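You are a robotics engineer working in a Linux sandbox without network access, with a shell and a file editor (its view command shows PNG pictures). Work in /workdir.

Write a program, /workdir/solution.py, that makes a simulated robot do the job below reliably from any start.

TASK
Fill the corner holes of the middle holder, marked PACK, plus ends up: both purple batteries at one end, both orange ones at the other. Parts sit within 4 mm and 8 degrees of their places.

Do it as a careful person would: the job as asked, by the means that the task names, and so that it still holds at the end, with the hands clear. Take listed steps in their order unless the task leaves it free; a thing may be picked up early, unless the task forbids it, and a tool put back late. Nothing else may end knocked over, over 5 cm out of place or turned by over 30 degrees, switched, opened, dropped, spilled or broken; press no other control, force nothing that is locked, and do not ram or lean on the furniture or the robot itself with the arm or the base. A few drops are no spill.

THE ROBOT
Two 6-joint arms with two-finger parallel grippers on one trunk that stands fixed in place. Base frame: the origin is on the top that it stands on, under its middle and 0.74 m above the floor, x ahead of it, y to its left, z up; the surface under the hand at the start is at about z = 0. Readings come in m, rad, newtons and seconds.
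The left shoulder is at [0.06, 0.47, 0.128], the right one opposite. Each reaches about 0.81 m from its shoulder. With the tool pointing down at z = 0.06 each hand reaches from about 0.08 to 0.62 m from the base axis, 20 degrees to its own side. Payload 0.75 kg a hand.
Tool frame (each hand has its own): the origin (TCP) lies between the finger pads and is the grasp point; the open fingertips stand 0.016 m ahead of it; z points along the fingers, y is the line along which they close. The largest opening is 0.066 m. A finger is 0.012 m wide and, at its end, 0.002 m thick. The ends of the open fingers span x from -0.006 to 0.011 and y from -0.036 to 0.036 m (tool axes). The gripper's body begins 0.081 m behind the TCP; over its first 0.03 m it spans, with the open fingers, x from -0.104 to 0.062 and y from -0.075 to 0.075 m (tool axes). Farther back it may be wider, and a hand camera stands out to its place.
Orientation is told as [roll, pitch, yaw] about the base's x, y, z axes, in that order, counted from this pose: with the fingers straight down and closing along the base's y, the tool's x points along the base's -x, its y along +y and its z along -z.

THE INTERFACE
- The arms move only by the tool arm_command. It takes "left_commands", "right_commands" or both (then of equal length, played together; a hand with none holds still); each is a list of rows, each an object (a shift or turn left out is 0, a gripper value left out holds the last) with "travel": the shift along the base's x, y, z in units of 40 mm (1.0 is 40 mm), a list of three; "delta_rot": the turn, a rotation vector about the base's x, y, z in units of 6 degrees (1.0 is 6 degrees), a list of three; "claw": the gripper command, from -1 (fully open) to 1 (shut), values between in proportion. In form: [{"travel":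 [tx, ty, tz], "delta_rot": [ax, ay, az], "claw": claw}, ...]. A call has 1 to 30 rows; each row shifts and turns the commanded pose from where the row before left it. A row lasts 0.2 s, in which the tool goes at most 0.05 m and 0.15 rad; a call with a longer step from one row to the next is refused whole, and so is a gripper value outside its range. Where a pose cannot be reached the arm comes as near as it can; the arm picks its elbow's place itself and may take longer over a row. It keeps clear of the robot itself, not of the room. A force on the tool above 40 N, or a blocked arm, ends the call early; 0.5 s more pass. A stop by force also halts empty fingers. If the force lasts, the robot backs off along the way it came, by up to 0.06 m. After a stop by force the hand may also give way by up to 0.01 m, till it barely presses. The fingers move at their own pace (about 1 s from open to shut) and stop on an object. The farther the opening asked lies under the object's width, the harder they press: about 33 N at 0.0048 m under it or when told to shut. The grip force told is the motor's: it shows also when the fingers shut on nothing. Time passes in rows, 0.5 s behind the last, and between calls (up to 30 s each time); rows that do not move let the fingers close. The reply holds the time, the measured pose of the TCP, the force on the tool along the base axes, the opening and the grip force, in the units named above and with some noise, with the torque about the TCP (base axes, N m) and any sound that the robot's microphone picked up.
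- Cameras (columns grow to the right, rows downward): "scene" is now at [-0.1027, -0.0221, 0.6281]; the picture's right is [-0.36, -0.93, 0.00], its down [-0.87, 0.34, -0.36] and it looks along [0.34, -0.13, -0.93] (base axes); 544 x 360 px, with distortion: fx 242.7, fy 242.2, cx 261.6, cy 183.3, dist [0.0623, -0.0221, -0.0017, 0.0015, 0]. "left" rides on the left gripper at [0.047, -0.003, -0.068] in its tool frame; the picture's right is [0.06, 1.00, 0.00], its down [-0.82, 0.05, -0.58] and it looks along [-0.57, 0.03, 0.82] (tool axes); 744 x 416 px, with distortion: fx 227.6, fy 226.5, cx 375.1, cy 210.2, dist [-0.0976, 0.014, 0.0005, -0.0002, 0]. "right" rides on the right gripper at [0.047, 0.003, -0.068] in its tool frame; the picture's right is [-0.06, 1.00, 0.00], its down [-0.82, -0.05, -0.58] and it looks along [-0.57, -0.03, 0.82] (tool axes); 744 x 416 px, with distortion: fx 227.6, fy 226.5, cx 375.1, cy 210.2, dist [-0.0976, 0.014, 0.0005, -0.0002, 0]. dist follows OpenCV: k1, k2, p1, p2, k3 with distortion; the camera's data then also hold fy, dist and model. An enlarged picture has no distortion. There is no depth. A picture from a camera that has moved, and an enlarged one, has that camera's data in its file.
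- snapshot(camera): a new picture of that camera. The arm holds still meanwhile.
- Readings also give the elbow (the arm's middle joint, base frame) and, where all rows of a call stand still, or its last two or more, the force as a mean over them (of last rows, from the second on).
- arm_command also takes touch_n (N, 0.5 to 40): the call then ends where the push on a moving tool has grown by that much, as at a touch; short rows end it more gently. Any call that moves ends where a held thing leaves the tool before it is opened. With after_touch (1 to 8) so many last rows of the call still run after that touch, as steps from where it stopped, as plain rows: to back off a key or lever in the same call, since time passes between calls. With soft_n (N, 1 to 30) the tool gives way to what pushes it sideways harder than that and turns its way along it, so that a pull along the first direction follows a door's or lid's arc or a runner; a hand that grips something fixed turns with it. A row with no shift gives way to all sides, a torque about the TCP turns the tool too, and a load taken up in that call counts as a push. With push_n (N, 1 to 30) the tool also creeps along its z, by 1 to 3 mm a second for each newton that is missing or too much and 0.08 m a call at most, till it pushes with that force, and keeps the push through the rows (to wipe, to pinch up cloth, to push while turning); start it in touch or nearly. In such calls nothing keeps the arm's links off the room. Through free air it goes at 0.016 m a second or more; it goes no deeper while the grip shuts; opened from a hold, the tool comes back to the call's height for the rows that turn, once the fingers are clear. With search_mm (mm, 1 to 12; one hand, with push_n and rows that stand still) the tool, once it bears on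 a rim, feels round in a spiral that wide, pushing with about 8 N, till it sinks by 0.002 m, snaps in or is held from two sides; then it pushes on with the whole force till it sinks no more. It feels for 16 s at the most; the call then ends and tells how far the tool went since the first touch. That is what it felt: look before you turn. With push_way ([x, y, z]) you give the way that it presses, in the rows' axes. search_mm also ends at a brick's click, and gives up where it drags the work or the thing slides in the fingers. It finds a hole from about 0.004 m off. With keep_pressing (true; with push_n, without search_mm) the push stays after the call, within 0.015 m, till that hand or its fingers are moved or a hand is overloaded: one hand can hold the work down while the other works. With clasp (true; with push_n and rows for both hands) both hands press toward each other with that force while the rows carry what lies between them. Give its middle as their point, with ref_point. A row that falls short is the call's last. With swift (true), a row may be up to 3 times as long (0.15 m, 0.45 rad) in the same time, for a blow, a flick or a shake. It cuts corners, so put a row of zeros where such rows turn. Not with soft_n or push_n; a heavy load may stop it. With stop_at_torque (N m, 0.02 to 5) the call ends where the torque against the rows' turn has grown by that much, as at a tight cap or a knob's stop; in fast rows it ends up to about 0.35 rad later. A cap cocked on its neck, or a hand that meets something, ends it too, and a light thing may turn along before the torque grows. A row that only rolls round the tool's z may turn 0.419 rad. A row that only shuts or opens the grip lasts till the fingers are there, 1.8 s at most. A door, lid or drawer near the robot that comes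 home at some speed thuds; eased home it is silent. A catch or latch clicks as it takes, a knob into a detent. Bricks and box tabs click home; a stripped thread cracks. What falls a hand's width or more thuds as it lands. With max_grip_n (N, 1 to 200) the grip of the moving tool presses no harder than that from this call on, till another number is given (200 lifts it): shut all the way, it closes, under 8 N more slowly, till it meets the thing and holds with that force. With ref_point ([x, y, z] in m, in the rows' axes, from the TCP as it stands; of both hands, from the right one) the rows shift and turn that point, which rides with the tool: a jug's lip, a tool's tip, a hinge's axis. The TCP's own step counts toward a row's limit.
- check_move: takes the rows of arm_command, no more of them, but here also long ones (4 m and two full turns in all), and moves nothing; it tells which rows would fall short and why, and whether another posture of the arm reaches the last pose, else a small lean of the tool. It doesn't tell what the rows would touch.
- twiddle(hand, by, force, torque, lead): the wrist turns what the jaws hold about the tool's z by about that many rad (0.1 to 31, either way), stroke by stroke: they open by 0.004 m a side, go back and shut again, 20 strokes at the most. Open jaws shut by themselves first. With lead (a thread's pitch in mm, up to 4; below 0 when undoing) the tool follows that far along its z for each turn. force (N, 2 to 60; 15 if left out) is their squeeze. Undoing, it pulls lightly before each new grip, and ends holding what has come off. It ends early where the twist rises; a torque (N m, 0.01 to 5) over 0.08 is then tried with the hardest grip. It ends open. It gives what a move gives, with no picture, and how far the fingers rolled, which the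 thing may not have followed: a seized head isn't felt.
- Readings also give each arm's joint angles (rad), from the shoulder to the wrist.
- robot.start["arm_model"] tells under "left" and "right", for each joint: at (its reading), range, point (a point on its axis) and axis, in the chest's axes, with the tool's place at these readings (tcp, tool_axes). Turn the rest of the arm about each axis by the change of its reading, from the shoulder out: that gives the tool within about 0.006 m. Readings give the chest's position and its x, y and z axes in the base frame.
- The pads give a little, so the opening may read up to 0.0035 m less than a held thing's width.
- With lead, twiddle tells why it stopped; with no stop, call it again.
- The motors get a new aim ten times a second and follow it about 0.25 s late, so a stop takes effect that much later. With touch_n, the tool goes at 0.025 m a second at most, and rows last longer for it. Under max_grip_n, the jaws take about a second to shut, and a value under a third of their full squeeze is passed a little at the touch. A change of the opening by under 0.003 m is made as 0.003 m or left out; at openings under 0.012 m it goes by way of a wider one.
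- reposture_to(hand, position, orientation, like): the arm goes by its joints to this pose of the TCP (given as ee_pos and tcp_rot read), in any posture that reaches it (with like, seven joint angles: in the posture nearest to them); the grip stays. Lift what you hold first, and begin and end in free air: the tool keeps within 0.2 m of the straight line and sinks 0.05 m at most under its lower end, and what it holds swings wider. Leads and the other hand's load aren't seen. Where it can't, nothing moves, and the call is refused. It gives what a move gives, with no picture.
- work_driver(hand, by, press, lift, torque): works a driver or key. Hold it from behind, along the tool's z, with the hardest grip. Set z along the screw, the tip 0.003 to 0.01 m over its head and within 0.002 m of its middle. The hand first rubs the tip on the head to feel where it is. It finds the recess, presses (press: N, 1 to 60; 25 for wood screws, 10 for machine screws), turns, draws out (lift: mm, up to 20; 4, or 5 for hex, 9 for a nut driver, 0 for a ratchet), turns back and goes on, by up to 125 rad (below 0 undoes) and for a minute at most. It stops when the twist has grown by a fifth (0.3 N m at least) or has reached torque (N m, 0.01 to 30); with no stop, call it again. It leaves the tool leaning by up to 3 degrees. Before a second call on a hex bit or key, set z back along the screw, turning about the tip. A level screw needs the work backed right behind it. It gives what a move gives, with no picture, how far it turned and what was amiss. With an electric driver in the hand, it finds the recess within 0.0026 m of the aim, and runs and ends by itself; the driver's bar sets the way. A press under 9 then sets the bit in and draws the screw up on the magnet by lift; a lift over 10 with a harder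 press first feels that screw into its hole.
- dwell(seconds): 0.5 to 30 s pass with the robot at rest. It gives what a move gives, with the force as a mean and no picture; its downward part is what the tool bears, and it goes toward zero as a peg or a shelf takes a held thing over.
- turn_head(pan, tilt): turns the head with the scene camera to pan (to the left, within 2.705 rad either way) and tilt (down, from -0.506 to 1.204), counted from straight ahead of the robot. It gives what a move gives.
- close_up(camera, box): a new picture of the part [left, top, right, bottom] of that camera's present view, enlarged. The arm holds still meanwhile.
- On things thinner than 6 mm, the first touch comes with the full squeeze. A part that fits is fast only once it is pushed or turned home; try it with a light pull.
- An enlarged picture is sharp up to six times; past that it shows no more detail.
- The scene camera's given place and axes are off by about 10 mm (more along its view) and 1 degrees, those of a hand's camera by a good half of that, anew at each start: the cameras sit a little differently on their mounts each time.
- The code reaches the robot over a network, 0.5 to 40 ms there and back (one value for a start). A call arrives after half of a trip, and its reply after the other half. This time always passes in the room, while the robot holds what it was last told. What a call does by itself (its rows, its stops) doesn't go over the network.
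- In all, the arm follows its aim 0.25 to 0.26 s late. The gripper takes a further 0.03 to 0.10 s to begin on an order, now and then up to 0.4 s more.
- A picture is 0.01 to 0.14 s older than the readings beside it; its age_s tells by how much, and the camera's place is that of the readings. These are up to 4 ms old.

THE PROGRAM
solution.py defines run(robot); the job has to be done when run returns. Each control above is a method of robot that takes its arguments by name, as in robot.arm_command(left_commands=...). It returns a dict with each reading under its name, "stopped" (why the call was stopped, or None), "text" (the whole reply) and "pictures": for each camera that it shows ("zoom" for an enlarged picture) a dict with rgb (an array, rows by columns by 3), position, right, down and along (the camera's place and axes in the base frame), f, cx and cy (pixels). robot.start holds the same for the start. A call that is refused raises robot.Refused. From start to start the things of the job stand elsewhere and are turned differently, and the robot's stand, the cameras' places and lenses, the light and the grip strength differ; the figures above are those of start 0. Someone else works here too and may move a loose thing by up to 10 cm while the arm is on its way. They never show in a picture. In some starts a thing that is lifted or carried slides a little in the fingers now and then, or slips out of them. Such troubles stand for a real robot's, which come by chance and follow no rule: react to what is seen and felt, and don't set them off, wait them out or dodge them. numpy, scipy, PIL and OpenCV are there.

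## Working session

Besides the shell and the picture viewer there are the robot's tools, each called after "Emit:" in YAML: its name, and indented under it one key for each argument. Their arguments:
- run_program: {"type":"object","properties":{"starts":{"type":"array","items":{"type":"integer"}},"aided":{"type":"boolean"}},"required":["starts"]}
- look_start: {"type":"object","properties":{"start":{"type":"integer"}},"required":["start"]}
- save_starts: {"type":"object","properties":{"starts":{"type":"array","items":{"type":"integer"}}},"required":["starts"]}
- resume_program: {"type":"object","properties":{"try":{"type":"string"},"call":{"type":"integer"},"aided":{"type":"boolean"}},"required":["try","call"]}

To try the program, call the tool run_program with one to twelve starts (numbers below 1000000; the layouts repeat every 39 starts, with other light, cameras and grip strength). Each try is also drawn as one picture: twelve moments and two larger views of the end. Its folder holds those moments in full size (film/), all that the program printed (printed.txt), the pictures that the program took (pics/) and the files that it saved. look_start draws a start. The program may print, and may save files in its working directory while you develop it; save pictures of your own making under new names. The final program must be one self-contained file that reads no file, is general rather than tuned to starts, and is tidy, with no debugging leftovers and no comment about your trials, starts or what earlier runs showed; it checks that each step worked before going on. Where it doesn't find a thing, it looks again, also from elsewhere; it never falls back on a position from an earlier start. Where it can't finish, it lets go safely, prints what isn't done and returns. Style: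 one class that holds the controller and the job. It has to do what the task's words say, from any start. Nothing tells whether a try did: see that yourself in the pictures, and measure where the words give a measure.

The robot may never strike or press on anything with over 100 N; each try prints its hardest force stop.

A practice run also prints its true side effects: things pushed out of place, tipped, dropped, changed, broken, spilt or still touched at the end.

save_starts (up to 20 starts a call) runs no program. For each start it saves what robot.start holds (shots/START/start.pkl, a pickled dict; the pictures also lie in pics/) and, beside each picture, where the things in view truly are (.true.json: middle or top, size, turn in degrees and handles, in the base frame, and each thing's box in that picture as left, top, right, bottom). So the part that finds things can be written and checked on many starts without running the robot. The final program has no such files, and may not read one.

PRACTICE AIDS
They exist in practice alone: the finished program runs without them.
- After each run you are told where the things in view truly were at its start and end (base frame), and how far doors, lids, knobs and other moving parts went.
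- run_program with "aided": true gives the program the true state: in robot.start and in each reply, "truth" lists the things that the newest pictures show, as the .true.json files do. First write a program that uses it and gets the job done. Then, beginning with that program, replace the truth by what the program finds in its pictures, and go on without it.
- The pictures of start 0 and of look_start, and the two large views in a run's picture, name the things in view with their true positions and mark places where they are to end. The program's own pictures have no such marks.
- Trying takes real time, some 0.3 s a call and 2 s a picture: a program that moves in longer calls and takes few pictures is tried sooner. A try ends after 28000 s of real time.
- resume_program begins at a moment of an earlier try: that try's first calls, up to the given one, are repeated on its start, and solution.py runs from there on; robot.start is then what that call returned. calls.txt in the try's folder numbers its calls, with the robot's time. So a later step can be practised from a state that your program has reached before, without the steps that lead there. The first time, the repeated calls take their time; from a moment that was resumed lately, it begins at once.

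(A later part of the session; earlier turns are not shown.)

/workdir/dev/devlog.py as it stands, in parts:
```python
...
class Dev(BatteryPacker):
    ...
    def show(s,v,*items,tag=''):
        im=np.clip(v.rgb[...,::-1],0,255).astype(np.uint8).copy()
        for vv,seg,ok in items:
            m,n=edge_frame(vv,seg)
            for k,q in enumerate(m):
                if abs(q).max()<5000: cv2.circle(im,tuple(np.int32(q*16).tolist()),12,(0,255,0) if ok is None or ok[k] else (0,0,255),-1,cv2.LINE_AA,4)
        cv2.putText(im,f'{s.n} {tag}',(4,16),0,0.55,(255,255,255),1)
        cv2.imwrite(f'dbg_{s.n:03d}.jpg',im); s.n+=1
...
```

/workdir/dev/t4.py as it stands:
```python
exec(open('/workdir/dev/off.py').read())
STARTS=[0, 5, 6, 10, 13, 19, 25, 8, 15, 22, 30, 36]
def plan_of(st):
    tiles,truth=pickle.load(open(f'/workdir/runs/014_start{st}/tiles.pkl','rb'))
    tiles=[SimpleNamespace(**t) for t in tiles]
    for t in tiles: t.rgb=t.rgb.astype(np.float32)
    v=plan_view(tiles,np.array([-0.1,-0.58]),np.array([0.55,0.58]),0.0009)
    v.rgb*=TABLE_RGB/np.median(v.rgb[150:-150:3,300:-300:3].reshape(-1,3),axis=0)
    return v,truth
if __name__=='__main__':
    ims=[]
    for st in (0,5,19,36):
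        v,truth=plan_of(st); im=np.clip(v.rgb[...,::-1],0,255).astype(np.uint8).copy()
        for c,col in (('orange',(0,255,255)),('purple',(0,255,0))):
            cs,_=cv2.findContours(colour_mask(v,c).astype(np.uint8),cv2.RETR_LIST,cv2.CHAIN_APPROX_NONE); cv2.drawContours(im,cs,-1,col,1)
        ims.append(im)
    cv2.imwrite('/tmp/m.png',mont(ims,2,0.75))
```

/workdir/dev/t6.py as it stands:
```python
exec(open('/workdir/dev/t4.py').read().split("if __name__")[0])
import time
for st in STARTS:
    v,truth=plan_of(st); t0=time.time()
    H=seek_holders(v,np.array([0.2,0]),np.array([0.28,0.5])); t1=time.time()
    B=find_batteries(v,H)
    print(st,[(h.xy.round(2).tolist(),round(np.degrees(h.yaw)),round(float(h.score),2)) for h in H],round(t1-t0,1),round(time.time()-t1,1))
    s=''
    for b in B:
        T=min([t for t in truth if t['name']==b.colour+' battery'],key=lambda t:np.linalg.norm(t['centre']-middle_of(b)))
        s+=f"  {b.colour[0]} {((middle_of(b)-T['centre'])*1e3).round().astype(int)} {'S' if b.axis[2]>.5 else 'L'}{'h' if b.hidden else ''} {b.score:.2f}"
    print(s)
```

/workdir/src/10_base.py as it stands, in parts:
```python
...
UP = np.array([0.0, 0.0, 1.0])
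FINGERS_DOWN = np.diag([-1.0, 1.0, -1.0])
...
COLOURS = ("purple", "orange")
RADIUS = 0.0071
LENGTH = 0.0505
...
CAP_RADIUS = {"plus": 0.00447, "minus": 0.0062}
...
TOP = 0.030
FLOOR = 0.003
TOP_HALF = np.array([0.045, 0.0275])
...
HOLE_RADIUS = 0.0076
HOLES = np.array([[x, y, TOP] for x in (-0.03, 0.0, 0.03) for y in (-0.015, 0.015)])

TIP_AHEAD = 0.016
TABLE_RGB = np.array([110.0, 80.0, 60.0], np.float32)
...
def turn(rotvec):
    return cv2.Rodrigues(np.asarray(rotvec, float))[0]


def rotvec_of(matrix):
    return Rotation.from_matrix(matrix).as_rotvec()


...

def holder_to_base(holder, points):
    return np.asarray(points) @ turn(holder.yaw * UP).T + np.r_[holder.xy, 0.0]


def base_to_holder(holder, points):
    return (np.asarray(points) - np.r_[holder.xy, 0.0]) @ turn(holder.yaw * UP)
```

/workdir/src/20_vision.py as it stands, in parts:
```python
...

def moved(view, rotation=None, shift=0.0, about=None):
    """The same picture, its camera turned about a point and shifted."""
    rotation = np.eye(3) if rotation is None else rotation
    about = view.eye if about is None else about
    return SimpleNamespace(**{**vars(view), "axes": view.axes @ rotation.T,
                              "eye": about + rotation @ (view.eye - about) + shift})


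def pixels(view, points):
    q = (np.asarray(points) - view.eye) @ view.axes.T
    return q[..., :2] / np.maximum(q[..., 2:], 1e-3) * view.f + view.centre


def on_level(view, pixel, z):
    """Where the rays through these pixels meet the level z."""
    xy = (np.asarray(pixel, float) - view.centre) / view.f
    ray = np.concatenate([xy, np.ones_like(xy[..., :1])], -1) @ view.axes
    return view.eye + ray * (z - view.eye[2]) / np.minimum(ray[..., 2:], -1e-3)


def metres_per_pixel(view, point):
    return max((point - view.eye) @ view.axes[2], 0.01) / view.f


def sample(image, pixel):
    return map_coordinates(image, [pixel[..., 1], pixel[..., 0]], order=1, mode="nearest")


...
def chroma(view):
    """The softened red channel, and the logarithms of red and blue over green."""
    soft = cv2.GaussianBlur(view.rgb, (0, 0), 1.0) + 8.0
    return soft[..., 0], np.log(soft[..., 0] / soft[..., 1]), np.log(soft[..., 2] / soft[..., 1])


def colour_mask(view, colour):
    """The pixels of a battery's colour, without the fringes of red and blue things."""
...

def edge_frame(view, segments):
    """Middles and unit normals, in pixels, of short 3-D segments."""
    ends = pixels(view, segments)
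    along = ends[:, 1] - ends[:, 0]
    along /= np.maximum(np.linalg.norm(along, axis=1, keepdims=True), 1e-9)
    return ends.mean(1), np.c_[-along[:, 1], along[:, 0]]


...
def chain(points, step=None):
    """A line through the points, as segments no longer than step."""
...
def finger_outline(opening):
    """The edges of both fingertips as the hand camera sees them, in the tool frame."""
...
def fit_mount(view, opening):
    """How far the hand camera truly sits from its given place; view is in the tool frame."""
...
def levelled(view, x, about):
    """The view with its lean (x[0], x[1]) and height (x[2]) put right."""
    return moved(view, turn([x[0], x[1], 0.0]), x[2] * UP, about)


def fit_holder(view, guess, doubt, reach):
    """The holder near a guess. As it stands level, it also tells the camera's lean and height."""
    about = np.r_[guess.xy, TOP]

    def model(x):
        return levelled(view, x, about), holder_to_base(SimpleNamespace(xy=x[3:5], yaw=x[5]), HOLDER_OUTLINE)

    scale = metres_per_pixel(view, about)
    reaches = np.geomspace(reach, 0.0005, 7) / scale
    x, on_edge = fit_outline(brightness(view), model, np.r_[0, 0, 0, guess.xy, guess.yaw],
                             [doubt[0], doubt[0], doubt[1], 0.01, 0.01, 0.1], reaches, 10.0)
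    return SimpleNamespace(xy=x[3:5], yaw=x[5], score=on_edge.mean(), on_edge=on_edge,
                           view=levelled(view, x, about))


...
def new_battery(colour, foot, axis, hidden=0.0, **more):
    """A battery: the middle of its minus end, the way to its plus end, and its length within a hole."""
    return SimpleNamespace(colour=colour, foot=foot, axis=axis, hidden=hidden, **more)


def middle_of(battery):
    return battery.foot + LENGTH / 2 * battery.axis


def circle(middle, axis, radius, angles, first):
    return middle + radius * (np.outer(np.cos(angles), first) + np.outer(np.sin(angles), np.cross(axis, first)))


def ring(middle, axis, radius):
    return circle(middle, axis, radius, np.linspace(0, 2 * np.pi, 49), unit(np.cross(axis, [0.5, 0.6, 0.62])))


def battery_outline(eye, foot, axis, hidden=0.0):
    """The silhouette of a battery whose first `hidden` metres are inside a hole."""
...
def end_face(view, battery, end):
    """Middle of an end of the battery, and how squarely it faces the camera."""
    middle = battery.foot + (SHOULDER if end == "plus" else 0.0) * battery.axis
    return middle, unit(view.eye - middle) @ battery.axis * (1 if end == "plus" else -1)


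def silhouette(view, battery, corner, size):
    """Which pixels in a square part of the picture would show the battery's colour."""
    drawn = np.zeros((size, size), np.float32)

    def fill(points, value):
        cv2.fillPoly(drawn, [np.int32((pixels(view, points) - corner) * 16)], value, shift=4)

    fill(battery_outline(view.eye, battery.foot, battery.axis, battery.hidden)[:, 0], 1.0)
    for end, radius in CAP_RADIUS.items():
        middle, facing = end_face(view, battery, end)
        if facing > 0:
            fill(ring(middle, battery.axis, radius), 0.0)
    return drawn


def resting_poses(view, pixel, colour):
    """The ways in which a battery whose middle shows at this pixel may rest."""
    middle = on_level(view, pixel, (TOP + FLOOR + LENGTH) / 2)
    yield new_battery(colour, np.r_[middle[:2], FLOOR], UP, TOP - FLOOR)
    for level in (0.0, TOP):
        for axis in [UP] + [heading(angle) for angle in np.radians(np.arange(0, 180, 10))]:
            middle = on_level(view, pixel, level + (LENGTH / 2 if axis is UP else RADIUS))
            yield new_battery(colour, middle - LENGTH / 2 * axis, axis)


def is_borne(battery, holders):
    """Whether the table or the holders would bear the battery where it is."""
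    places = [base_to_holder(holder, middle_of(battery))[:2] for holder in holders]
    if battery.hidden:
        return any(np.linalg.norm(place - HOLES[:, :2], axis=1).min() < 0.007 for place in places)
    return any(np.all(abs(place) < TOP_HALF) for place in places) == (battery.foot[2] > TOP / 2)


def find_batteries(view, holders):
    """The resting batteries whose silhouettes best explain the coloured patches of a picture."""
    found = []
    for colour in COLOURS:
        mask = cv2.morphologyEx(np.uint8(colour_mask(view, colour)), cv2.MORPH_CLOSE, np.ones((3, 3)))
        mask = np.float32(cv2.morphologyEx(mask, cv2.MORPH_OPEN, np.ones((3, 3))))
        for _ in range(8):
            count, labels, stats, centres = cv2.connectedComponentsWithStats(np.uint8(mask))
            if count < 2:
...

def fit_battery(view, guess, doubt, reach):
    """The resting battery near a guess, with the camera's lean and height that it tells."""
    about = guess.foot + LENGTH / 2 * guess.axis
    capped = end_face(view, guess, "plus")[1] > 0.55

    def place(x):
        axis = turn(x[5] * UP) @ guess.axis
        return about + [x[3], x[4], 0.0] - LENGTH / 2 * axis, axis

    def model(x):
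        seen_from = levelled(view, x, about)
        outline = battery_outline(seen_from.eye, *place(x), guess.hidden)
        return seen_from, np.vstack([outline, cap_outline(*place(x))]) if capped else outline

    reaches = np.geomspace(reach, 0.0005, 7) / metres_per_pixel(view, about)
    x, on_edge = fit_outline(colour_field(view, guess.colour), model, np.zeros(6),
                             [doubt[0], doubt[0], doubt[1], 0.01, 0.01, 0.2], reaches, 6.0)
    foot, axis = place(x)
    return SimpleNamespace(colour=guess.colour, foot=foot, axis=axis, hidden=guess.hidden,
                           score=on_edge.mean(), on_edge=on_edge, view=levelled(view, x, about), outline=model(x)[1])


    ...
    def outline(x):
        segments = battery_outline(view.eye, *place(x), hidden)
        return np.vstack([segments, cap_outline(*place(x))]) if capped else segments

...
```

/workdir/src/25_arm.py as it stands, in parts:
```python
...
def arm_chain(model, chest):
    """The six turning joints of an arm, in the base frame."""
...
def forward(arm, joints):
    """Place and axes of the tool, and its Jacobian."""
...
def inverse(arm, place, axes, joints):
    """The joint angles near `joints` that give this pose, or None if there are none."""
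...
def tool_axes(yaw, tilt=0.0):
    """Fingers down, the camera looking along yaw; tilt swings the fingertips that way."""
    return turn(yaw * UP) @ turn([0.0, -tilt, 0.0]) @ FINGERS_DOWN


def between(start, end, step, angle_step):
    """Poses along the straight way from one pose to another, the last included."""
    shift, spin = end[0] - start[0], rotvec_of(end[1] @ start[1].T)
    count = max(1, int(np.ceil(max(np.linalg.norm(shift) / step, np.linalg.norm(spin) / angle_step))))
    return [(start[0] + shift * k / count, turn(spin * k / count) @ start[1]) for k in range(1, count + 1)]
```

View /tmp/m.png

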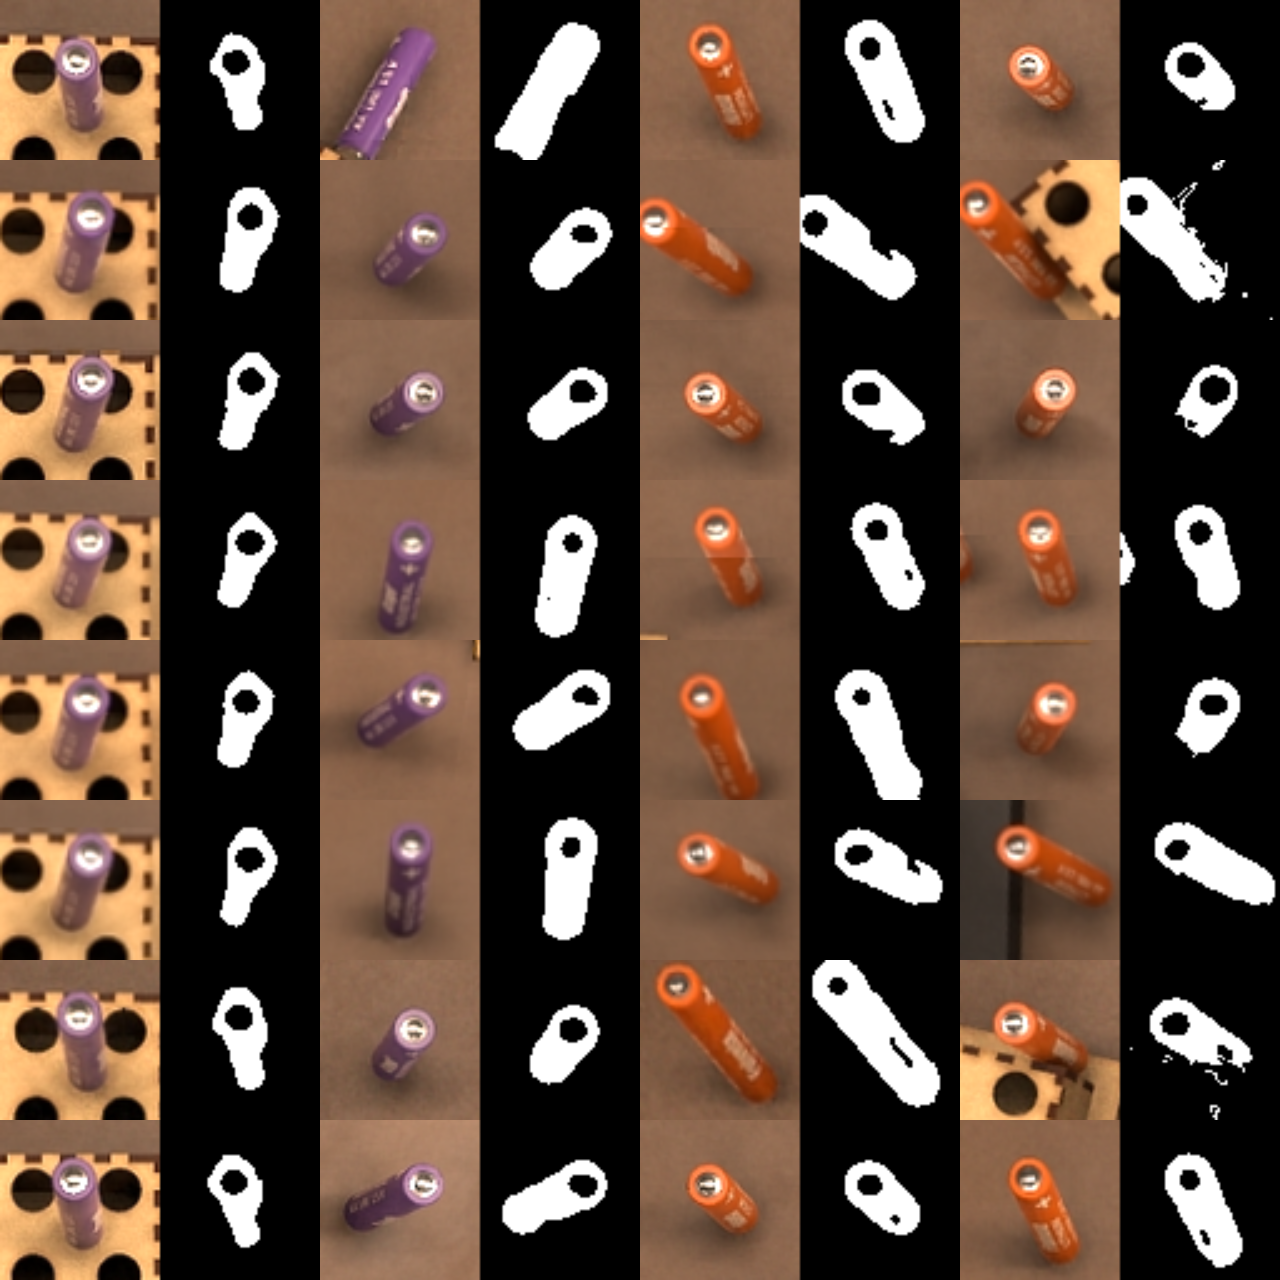

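```bash
cd /workdir; python3 - <<'E'
p='src/20_vision.py'; s=open(p).read()
a=s.index('def silhouette'); b=s.index('def resting_poses')
s=s[:a]+'''def silhouette(view, battery, corner, size):
    """A square part of the picture with 1 on the battery's coloured wrap and -1 on its metal."""
    drawn = np.zeros((size, size), np.float32)

    def fill(points, value):
        cv2.fillPoly(drawn, [np.int32((pixels(view, points) - corner) * 16)], value, shift=4)

    fill(battery_outline(view.eye, battery.foot, battery.axis, battery.hidden)[:, 0], 1.0)
    for end, radius in CAP_RADIUS.items():
        middle, facing = end_face(view, battery, end)
        if facing > 0:
            fill(ring(middle, battery.axis, radius), -1.0)
    return drawn


def shows_plus(battery):
    """Whether a fitted battery's plus end is where it is taken to be: only there colour rings the cap."""
    points = ring(end_face(battery.view, battery, "plus")[0], battery.axis, 0.0053)
    coloured = np.float32(colour_mask(battery.view, battery.colour))
    return sample(coloured, pixels(battery.view, points)).mean() > 0.55


'''+s[b:]
a=s.index('def find_batteries'); b=s.index('def fit_battery')
s=s[:a]+'''def explain_patch(view, mask, pixel, colour, holders):
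    """The resting battery that best explains the mask round a pixel, and the pixels that it covers."""
    half = int(np.clip(0.05 / metres_per_pixel(view, on_level(view, pixel, 0.04)), 8, 200))
    corner, slide = np.int32(pixel) - half, half // 2
    evidence = cv2.warpAffine(2 * mask - 0.7, np.c_[np.eye(2), slide - corner], (2 * (half + slide),) * 2)
    tried = []
    for battery in resting_poses(view, pixel, colour):
        shape = silhouette(view, battery, corner, 2 * half)
        _, gain, _, at = cv2.minMaxLoc(cv2.matchTemplate(evidence, shape, cv2.TM_CCORR))
        shift, middle = np.array(at) - slide, middle_of(battery)
        battery.foot = battery.foot + on_level(view, pixels(view, middle) + shift, middle[2]) - middle
        battery.score = gain / (1.3 * (shape > 0).sum() + 0.7 * (shape < 0).sum() + 1)
        tried.append((gain * (1.0 if is_borne(battery, holders) else 0.85), battery, shape, corner + shift))
    _, battery, shape, corner = max(tried, key=lambda entry: entry[0])
    covered = cv2.dilate(abs(shape), np.ones((half // 12 * 2 + 1,) * 2))
    return battery, cv2.warpAffine(covered, np.c_[np.eye(2), corner], mask.shape[::-1]) > 0


def find_batteries(view, holders):
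    """The resting batteries that the coloured patches of a picture show."""
    found = []
    for colour in COLOURS:
        mask = cv2.morphologyEx(np.uint8(colour_mask(view, colour)), cv2.MORPH_CLOSE, np.ones((3, 3)))
        mask = np.float32(cv2.morphologyEx(mask, cv2.MORPH_OPEN, np.ones((3, 3))))
        for _ in range(6):
            count, labels, stats, centres = cv2.connectedComponentsWithStats(np.uint8(mask))
            if count < 2:
                break
            patch = 1 + np.argmax(stats[1:, cv2.CC_STAT_AREA])
            battery, covered = explain_patch(view, mask, centres[patch], colour, holders)
            if battery.score > 0.33 and stats[patch, cv2.CC_STAT_AREA] < 2.5 * covered.sum():
                found.append(battery)
                mask[covered] = 0
            else:
                mask[labels == patch] = 0
    return found


'''+s[b:]
s=s.replace('''    return SimpleNamespace(colour=guess.colour, foot=foot, axis=axis, hidden=guess.hidden,
                           score=on_edge.mean(), on_edge=on_edge, view=levelled(view, x, about), outline=model(x)[1])''','''    return new_battery(guess.colour, *place(x), guess.hidden, score=on_edge.mean(), view=levelled(view, x, about))''').replace('''    foot, axis = place(x)
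    return new_battery(guess.colour, *place(x), guess.hidden''','''    return new_battery(guess.colour, *place(x), guess.hidden''')
s=s.replace('''    foot, axis = place(x)
    return SimpleNamespace(colour=guess.colour, foot=foot, axis=axis, hidden=hidden,
                           score=on_edge.mean(), on_edge=on_edge, view=view, outline=outline(x)[~shaded])
''','''    return new_battery(guess.colour, *place(x), hidden, score=on_edge.mean(), view=view)


def slipped(held):
    """Ways in which a battery may have slid or swung between the pads, in the tool frame."""
    pads = np.array([0.0, 0.0, TIP_AHEAD / 2])
    for swung in np.radians([0, -8, 8, -16, 16, -26, 26]):
        spin = turn([0.0, swung, 0.0])
        for slid in (0.0, 0.005, 0.010, -0.005):
            yield new_battery(held.colour, pads + spin @ (held.foot - slid * held.axis - pads), spin @ held.axis)
''')
s=s.replace('''score=on_edge.mean(), on_edge=on_edge,
                           view=levelled(view, x, about))''','''score=on_edge.mean(), view=levelled(view, x, about))''')
s=s.replace('''def edge_frame(view''','''def clutter(plan):
    """The places in a plan view that do not show bare table."""
    level, red, blue = chroma(plan)
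    bare = (abs(red - 0.29) < 0.1) & (abs(blue + 0.25) < 0.13) & (level > 50)
    rows, columns = np.nonzero(cv2.morphologyEx(np.uint8(~bare), cv2.MORPH_OPEN, np.ones((7, 7)))[::16, ::16])
    return on_level(plan, 16 * np.c_[columns, rows], 0.0)[:, :2]


def edge_frame(view''')
open(p,'w').write(s)

p='src/25_arm.py'; s=open(p).read()
s+='''# ---------------------------------------------------------------- room to move

def finger_points(opening):
    """Points on the tapering fingers, in the tool frame."""
    return np.array([[x, side * (opening / 2 + y), TIP_AHEAD - back]
                     for back in np.arange(0.0, 0.07, 0.006) for side in (-1, 1)
                     for x in np.linspace(-0.005 - 0.348 * back, 0.005 + 0.21 * back, 3)
                     for y in np.linspace(0.0, 0.002 + 0.436 * back, 3)])


def body_points():
    """Points on the gripper's body and its camera, in the tool frame."""
    half = np.array([[0.062, 0.025], [0.03, 0.075], [-0.03, 0.075], [-0.104, 0.03]])
    rim = chain(np.vstack([half, half[::-1] * [1, -1], half[:1]]), 0.02)[:, 0]
    return np.array([[x, y, z] for z in (-0.081, -0.115, -0.15) for x, y in np.vstack([rim, rim / 2])]
                    + [[0.047, 0.0, -0.063]])


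BODY_POINTS = body_points()


def gap_to_rod(points, start, end, radius):
    along = np.clip((points - start) @ (end - start) / np.sum((end - start) ** 2), 0, 1)
    return np.linalg.norm(points - start - along[:, None] * (end - start), axis=1).min() - radius


def gap_to_posts(points, places, radius, top):
    aside = np.linalg.norm(points[:, None, :2] - np.reshape(places, (-1, 2)), axis=2).min(1, initial=1.0)
    return np.hypot(np.maximum(aside - radius, 0), np.maximum(points[:, 2] - top, 0)).min()


def gap_to_holder(points, holder):
    local = base_to_holder(holder, points)
    return np.linalg.norm(np.maximum(np.c_[abs(local[:, :2]) - TOP_HALF, local[:, 2] - TOP], 0), axis=1).min()


def gap_to_trunk(points):
    """The distance to the mast, its foot and the two shoulders."""
    shoulders = [[0.06, 0.47], [0.06, -0.47]]
    return min(gap_to_rod(points, np.array([0.008, 0.0, 0.0]), np.array([-0.11, 0.0, 0.4]), 0.032),
               gap_to_posts(points, [0.0, 0.0], 0.053, 0.025),
               gap_to_posts(points, shoulders, 0.1, 0.022),
               gap_to_posts(points, shoulders, 0.055, 0.15))


'''
open(p,'w').write(s)
E
python3 dev/t6.py | grep -v '\[(\['
cat > src/30_control.py <<'E'
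# ---------------------------------------------------------------- the robot

class BatteryPacker:
    """Controls the two arms and does the job. A step that did not work raises RuntimeError."""

    ROUNDS = 18
    OPEN = 0.066
    STRADDLE = 0.032
    LOOSE = 0.025
    GRIP_HEIGHT = 0.048
    HOVER = 0.14
    SLANT = np.radians(45)
    LEAN = np.radians(15)
    PLAY = np.array([0.002, 0.011, 0.004, 0.003, 0.003, 0.002])

    def __init__(self, robot):
        self.robot = robot
        self.reading = robot.start
        self.lenses = robot.start["pictures"]
        self.gains = {name: np.ones(3, np.float32) for name in self.lenses}
        self.hands = [self.new_hand(name) for name in ("left", "right")]
        self.holders, self.batteries, self.clutter = [], [], np.zeros((0, 2))
        self.pack = None
        self.wanted = {}
        self.filled = set()
        self.troubles = []

    # ------------------------------------------------------------ readings

    def new_hand(self, name):
        arm = arm_chain(self.reading["arm_model"][name], np.array(self.reading["chest position"]))
        picture = self.lenses[name]
        mount = (arm.tool.T @ (picture["position"] - arm.tcp), camera_axes(picture) @ arm.tool)
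        return SimpleNamespace(name=name, side=1 if name == "left" else -1, arm=arm, shoulder=arm.points[0][:2],
                               joints=arm.at, aim=arm.at, slack=np.zeros(6), read=(arm.tcp, arm.tool),
                               given_mount=mount, mount=mount, calibrated=False,
                               lean=np.eye(3), offset=np.zeros(3), held=None)

    @staticmethod
    def note_pose(hand, place, axes):
        hand.read = (place, axes)
        joints = inverse(hand.arm, place, axes, hand.joints)
        hand.joints = hand.joints if joints is None else joints

    def note(self, reply):
        self.reading = reply
        for hand in self.hands:
            hand.joints = np.array(reply[hand.name + "_joint angles"])[hand.arm.used]
            axes = Rotation.from_euler("xyz", reply[hand.name + "_tcp_rot"]).as_matrix() @ FINGERS_DOWN
            self.note_pose(hand, np.array(reply[hand.name + "_ee_pos"]), axes)

    @staticmethod
    def pose(hand):
        """Where the tool is believed to be: its reading, put right by what its camera saw."""
        return hand.read[0] + hand.offset, hand.lean @ hand.read[1]

    def opening(self, hand):
        return self.reading[hand.name + "_gripper_width"]

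    def carried(self, hand):
        """The held battery in the base frame."""
        place, axes = self.pose(hand)
        return new_battery(hand.held.colour, place + axes @ hand.held.foot, axes @ hand.held.axis)

    # ------------------------------------------------------------ moving

    @staticmethod
    def joints_for(hand, pose, near):
        joints = inverse(hand.arm, pose[0] - hand.offset, hand.lean.T @ pose[1], near)
        if joints is None or abs(joints - near).max() > 0.7:
            return None
        return joints if np.all((joints > hand.arm.range[:, 0]) & (joints < hand.arm.range[:, 1])) else None

    def send(self, hand, aims):
        """Command these joint angles one after the other."""
        poses = [forward(hand.arm, hand.aim)[:2]]
        for aim in aims:
            poses += between(poses[-1], forward(hand.arm, aim)[:2], 0.048, 0.145)
        rows, hand.aim = rows_through(poses), aims[-1]
        for first in range(0, len(rows), 30):
            self.note(self.robot.arm_command(**{hand.name + "_commands": rows[first:first + 30]}))
            if self.reading["stopped"]:
                hand.aim, hand.slack = hand.joints, np.zeros(6)
                raise RuntimeError(f"the {hand.name} arm was stopped: {self.reading['stopped']}")
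        if hand.held and self.opening(hand) < RADIUS:
            raise RuntimeError(f"the {hand.held.colour} battery slipped out of the fingers")

    def follow(self, hand, poses):
        """Go through these poses, leading each joint by the play that its friction causes."""
        expected, goal, slack = hand.joints, hand.joints, hand.slack
        sag, aims = hand.aim - hand.slack - hand.joints, []
        for pose in poses:
            goal = self.joints_for(hand, pose, goal)
            if goal is None:
                raise RuntimeError(f"the {hand.name} hand cannot reach {pose[0].round(3)}")
            turning = abs(goal - expected) > 0.0012
            slack = np.where(turning, np.sign(goal - expected) * self.PLAY, slack)
            expected = np.where(turning, goal, expected)
            aims.append(expected + sag + slack)
        hand.slack = slack
        self.send(hand, aims)

    def move(self, hand, place, axes=None, step=0.02):
        now = self.pose(hand)
        self.follow(hand, between(now, (np.asarray(place), now[1] if axes is None else axes), step, 0.08))

    def rise(self, hand, height, step=0.01):
        self.move(hand, self.pose(hand)[0] + height * UP, step=step)

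    def steer(self, hand, shift, spin=(0.0, 0.0, 0.0), step=0.002):
        """Shift the held battery's foot, and turn the battery about it."""
        axes = turn(spin) @ self.pose(hand)[1]
        self.move(hand, self.carried(hand).foot + shift - axes @ hand.held.foot, axes, step)

    def lower_to_touch(self, hand, most):
        """Sink in small steps until the hand comes no lower, then take the push off."""
        free_lead, stalled = hand.aim - hand.joints, 0
        for _ in range(int(most / 0.002)):
            height = hand.read[0][2]
            self.rise(hand, -0.003)
            stalled = stalled + 1 if height - hand.read[0][2] < 0.0012 else 0
            if stalled == 3:
                return self.send(hand, [hand.joints + free_lead])
        raise RuntimeError("found nothing to set the battery on")

    def set_grip(self, hand, opening):
        claw = float(np.clip(1 - 2 * opening / self.OPEN, -1, 1))
        for _ in range(3):
            self.note(self.robot.arm_command(**{hand.name + "_commands": [{"claw": claw}]}))
            if abs(self.opening(hand) - opening) < 0.004 or self.reading[hand.name + "_grip_force"] > 8:
                return

    # ------------------------------------------------------------ finding ways

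    def room(self, pose, opening):
        """How far a hand at this pose stays from the trunk and from everything on the table."""
        body = pose[0] + BODY_POINTS @ pose[1].T
        points = np.vstack([body, pose[0] + finger_points(opening) @ pose[1].T])
        return min([gap_to_trunk(points), gap_to_posts(body, self.clutter, 0.015, 0.08), body[:, 2].min() - 0.005]
                   + [gap_to_holder(points, holder) for holder in self.holders]
                   + [gap_to_rod(points, *ends_of(battery), RADIUS) for battery in self.batteries])

    def is_passable(self, hand, stops):
        """Whether the arm can go straight from stop to stop, clear of its limits and of the trunk."""
        stops = [self.pose(hand)] + stops
        poses, joints = through(stops), hand.joints
        for pose in poses:
            joints = self.joints_for(hand, pose, joints)
            if joints is None:
                return False
        if np.any((joints < hand.arm.range[:, 0] + 0.15) | (joints > hand.arm.range[:, 1] - 0.15)):
            return False
        gaps = [gap_to_trunk(place + BODY_POINTS @ axes.T) for place, axes in stops[:1] + poses]
        if min(gaps) < min(0.02, gaps[0], gaps[-1]) - 0.002:
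            return False
        return "short" not in self.robot.check_move(**{hand.name + "_commands": rows_through(stops)})["text"]

    def travel(self, hand, pose, then=()):
        """Go to a pose over the tops of all things, if a way leads there and on through `then`."""
        here = self.pose(hand)
        points = np.vstack([BODY_POINTS, [TIP_AHEAD * UP], *([ends_of(hand.held)] if hand.held else [])])
        tops = [ends_of(battery)[:, 2].max() for battery in self.batteries] + [FLOOR + LENGTH]
        hanging = max(-(points @ axes[2]).min() for axes in (here[1], pose[1], FINGERS_DOWN))
        safe = max(tops) + 0.025 + hanging
        start, end = (np.r_[place[:2], max(place[2], safe)] for place in (here[0], pose[0]))
        out, back = (np.r_[max(place[0], 0.2), place[1:]] for place in (start, end))
        middle = (out + back) / 2
        untwisted = middle, tool_axes(bearing(middle[:2] - hand.shoulder))
        for detour in ([], [untwisted], [(out, here[1]), untwisted, (back, pose[1])]):
            stops = [(start, here[1]), *detour, (end, pose[1]), pose]
            if self.is_passable(hand, stops + list(then)):
                self.follow(hand, through([here] + stops))
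                return True
        return False

    def hover(self, hand, place, yaw):
        """Bring the tool to a place, pointing down and turned as near to this yaw as can be."""
        return any(self.travel(hand, (np.asarray(place), tool_axes(yaw + off)))
                   for off in np.radians([0, 30, -30, 60, -60, 90, -90, 135, -135]))

    def park(self, hand):
        place = np.array([0.33, 0.45 * hand.side, 0.22])
        if np.linalg.norm(self.pose(hand)[0] - place) > 0.04 and not self.hover(hand, place, 0.0):
            self.move(hand, np.r_[self.pose(hand)[0][:2], place[2]])
            self.move(hand, place, tool_axes(0.0))

    # ------------------------------------------------------------ looking

    def box_round(self, camera, rays):
        """The part of a camera's picture that holds these directions (camera axes)."""
        lens = self.lenses[camera]
        xy = np.clip(rays[:, :2] / np.maximum(rays[:, 2:], 0.02), -2.0, 2.0)
        square = np.minimum((xy ** 2).sum(1, keepdims=True), 4.0)
        k1, k2 = lens.get("dist", (0.0, 0.0))[:2]
        where = xy * (1 + k1 * square + k2 * square ** 2) * lens["f"] + [lens["cx"], lens["cy"]]
        size = np.array(lens["rgb"].shape[1::-1])
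        half = size * np.clip((np.ptp(where, axis=0) / size).max(), 1 / 6, 1) / 2
        middle = np.clip((where.min(0) + where.max(0)) / 2, half, size - half)
        return np.rint(np.r_[middle - half, middle + half]).astype(int).tolist()

    def picture(self, camera, box):
        shot = self.robot.close_up(camera=camera, box=box)["pictures"]["zoom"]
        return SimpleNamespace(rgb=shot["rgb"].astype(np.float32) * self.gains[camera], f=shot["f"],
                               centre=np.array([shot["cx"], shot["cy"]]), eye=np.array(shot["position"]),
                               axes=camera_axes(shot))

    def look(self, hand, points, margin):
        """A close picture of these points (base frame) and a margin round them."""
        place, axes = self.pose(hand)
        rays = ((np.atleast_2d(points) - place) @ axes - hand.mount[0]) @ hand.mount[1].T
        corners = margin * np.array([[1, 1, 0], [-1, -1, 0]])
        view = self.picture(hand.name, self.box_round(hand.name, (rays[:, None] + corners).reshape(-1, 3)))
        axes = view.axes.T @ hand.given_mount[1]
        self.note_pose(hand, view.eye - axes @ hand.given_mount[0], axes)
        place, axes = self.pose(hand)
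        view.eye, view.axes = place + axes @ hand.mount[0], hand.mount[1] @ axes.T
        return view

    @staticmethod
    def from_tool(hand, view):
        """A hand camera's view, told in the tool frame."""
        return SimpleNamespace(**{**vars(view), "eye": hand.mount[0], "axes": hand.mount[1]})

    def adopt(self, hand, found):
        """Take over the lean and height that a fit has told; the thing keeps its place by the tool."""
        axes = found.view.axes.T @ hand.mount[1]
        place = found.view.eye - axes @ hand.mount[0]
        shift = np.r_[(self.pose(hand)[0] - place)[:2], 0.0]
        lean, offset = axes @ hand.read[1].T, place + shift - hand.read[0]
        if np.linalg.norm(rotvec_of(lean)) > 0.22 or abs(offset[2]) > 0.026:
            raise RuntimeError(f"the {hand.name} camera's view does not agree with the arm's readings")
        hand.lean, hand.offset = lean, offset
        found.view = moved(found.view, shift=shift)
        if hasattr(found, "xy"):
            found.xy = found.xy + shift[:2]
        else:
            found.foot = found.foot + shift
        return found

    def balance(self, camera, view):
        """Set a camera's colour gains from a view that shows mostly table."""
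        red, _, blue = pixel_rows = view.rgb.reshape(-1, 3)[::7].T
        change = np.float32(TABLE_RGB / np.median(pixel_rows[:, (red > 1.2 * blue) & (red > 0.5 * np.median(red))], axis=1))
        self.gains[camera] = self.gains[camera] * change
        view.rgb *= change

    def calibrate(self, hand):
        """Find the hand camera's true place from the open fingertips, with the table behind them."""
        self.set_grip(hand, self.OPEN)
        for x, y in ((0.27, 0.12), (0.22, 0.22), (0.33, 0.03), (0.2, 0.08)):
            if self.hover(hand, [x, y * hand.side, 0.16], 0.0):
                place, axes = self.pose(hand)
                tips = finger_outline(self.opening(hand))[:, 0]
                view = self.from_tool(hand, self.look(hand, place + tips @ axes.T, 0.02))
                self.balance(hand.name, view)
                spin, shift, share = fit_mount(view, self.opening(hand))
                if share > 0.88:
                    hand.mount, hand.calibrated = (view.eye + shift, view.axes @ spin.T), True
                    return
        raise RuntimeError(f"the {hand.name} camera does not show the fingertips clearly")

E
python3 - <<'E'
p='/workdir/src/25_arm.py'; s=open(p).read()
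s=s.replace('''# ---------------------------------------------------------------- room to move''','''def through(stops):
    """Poses at a travelling pace along straight ways from stop to stop."""
    return [pose for start, end in zip(stops, stops[1:]) for pose in between(start, end, 0.03, 0.12)]


def rows_through(poses):
    """The command rows that lead from the first of these poses through the others."""
    return [{"travel": ((end[0] - start[0]) / 0.04).tolist(),
             "delta_rot": (np.degrees(rotvec_of(end[1] @ start[1].T)) / 6).tolist()}
            for start, end in zip(poses, poses[1:])]


# ---------------------------------------------------------------- room to move''')
open(p,'w').write(s)
p='/workdir/src/10_base.py'; s=open(p).read()
s=s.replace('''def holder_to_base''','''def bearing(way):
    return np.arctan2(way[1], way[0])


def holder_to_base''')
s=s.replace('''TIP_AHEAD =''','''CORNERS = (0, 1, 4, 5)

TIP_AHEAD =''').replace("for y in (-0.015, 0.015)])\n\nCORNERS","for y in (-0.015, 0.015)])\nCORNERS")
open(p,'w').write(s)
p='/workdir/src/20_vision.py'; s=open(p).read()
s=s.replace('''def moved(view''','''def camera_axes(picture):
    return Rotation.from_matrix([picture[key] for key in ("right", "down", "along")]).as_matrix()


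def moved(view''',1)
s=s.replace('''def circle(middle''','''def ends_of(battery):
    return np.array([battery.foot, battery.foot + LENGTH * battery.axis])


def is_upright(battery):
    return battery.axis[2] > 0.7


def circle(middle''',1)
open(p,'w').write(s)
E
```

```text
  p [-2 13  0] L 0.94  p [ 3  6 -1] S 0.59  o [ 13   7 -18] L 0.72  o [7 6 0] S 0.87
  p [16  7  0] S 0.85  p [18  9 -1] S 0.71  o [ 28  28 -21] L 0.81  o [ 21  27 -18] L 0.76
  p [ 5 -2  0] S 0.90  p [ 5 -1 -1] S 0.62  o [ 4 -1  0] S 0.87  o [ 5 -1  0] S 0.76
  p [-21   6 -18] L 0.63  p [-23   8  -1] S 0.61  o [-21   5   0] S 0.85  o [-21   5   0] S 0.85
  p [ 3 -7  0] S 0.86  p [ 0 -5 -1] S 0.56  o [  3  -4 -18] L 0.86  o [ 1 -8  0] S 0.69
  p [ 17 -19 -18] L 0.65  p [  6 -15  -1] S 0.46  o [ 15 -14 -18] L 0.71  o [ 10 -18   0] S 0.85
  p [10  5 -1] S 0.62  p [9 5 0] S 0.92  o [14  7  0] S 0.90  o [13  8 -3] S 0.68
  p [-18   1   0] S 0.87  p [-20   0  -1] S 0.56  o [-18  -1 -18] L 0.63  o [-19  -3   0] S 0.87
  p [ 16  10 -18] L 0.68  p [12  9 -1] S 0.52  o [ 23  15 -18] L 0.81  o [13  9  0] S 0.75
  p [ 12  -4 -18] L 0.70  p [ 1 -2 -1] S 0.65  o [11  6  0] S 0.91  o [3 0 0] S 0.88
  p [-8 11  0] S 0.91  p [-8 10 -1] S 0.62  o [ -3  12 -18] L 0.73  o [-9  9  0] S 0.87
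  p [ 10 -14   0] S 0.86  p [ 10 -11  -1] S 0.70  o [ 14  -9 -18] L 0.65  o [  7 -12   0] S 0.91
```

```bash
cd /workdir; wc -l src/*.py; python3 - <<'E'
p='src/20_vision.py'; s=open(p).read()
s=s.replace('''            fill(ring(middle, battery.axis, radius), -1.0)
''','''            fill(ring(middle, battery.axis, radius), 0.0)
            fill(ring(middle, battery.axis, 0.55 * radius), -3.0)
''')
s=s.replace('with 1 on the battery\'s coloured wrap and -1 on its metal','positive on the battery\'s coloured wrap, negative on its metal')
s=s.replace('0.7 * (shape < 0).sum() + 1','2.1 * (shape < 0).sum() + 1')
s=s.replace('cv2.dilate(abs(shape),','cv2.dilate(np.float32(shape != 0),')
open(p,'w').write(s)
E
python3 dev/t6.py | grep -v '\[(\['
```

```text
   78 src/10_base.py
  456 src/20_vision.py
  104 src/25_arm.py
  261 src/30_control.py
  899 total
  p [-1 13  0] L 0.96  p [ 3  6 -1] S 0.68  o [3 4 0] S 0.99  o [7 6 0] S 0.95
  p [16  7  0] S 1.00  p [18  9 -1] S 0.81  o [20 21 -3] S 0.95  o [15 19  0] S 0.94
  p [ 5 -2  0] S 1.00  p [ 5 -1 -1] S 0.70  o [ 4 -1  0] S 0.94  o [ 6 -2  0] S 0.79
  p [-28   7   0] S 0.95  p [-23   8  -1] S 0.71  o [-21   5   0] S 0.94  o [-21   5   0] S 0.98
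  p [ 3 -7  0] S 0.96  p [ 0 -5 -1] S 0.66  o [  3  -4 -18] L 0.88  o [ 1 -8  0] S 0.84
  p [  5 -18   0] S 0.93  p [  5 -15  -1] S 0.54  o [ 15 -14 -18] L 0.72  o [ 10 -18   0] S 0.94
  p [10  5 -1] S 0.71  p [9 5 0] S 1.00  o [13  6  0] S 1.00  o [13  7 -3] S 0.75
  p [-18   1   0] S 0.94  p [-20   0  -1] S 0.67  o [-23  -3   0] S 0.99  o [-19  -3   0] S 1.00
  p [ 9 13  0] S 0.92  p [12  9 -1] S 0.61  o [ 24  15 -18] L 0.83  o [12  9  0] S 0.83
  p [ 4 -5  0] S 1.00  p [ 2 -2 -1] S 0.72  o [11  6  0] S 0.98  o [3 0 0] S 0.95
  p [-8 11  0] S 1.00  p [-8 10 -1] S 0.73  o [ -3  12 -18] L 0.73  o [-9  9  0] S 0.98
  p [ 10 -14   0] S 1.00  p [ 10 -11  -1] S 0.80  o [  9 -11   0] S 0.98  o [  7 -12   0] S 0.98
```

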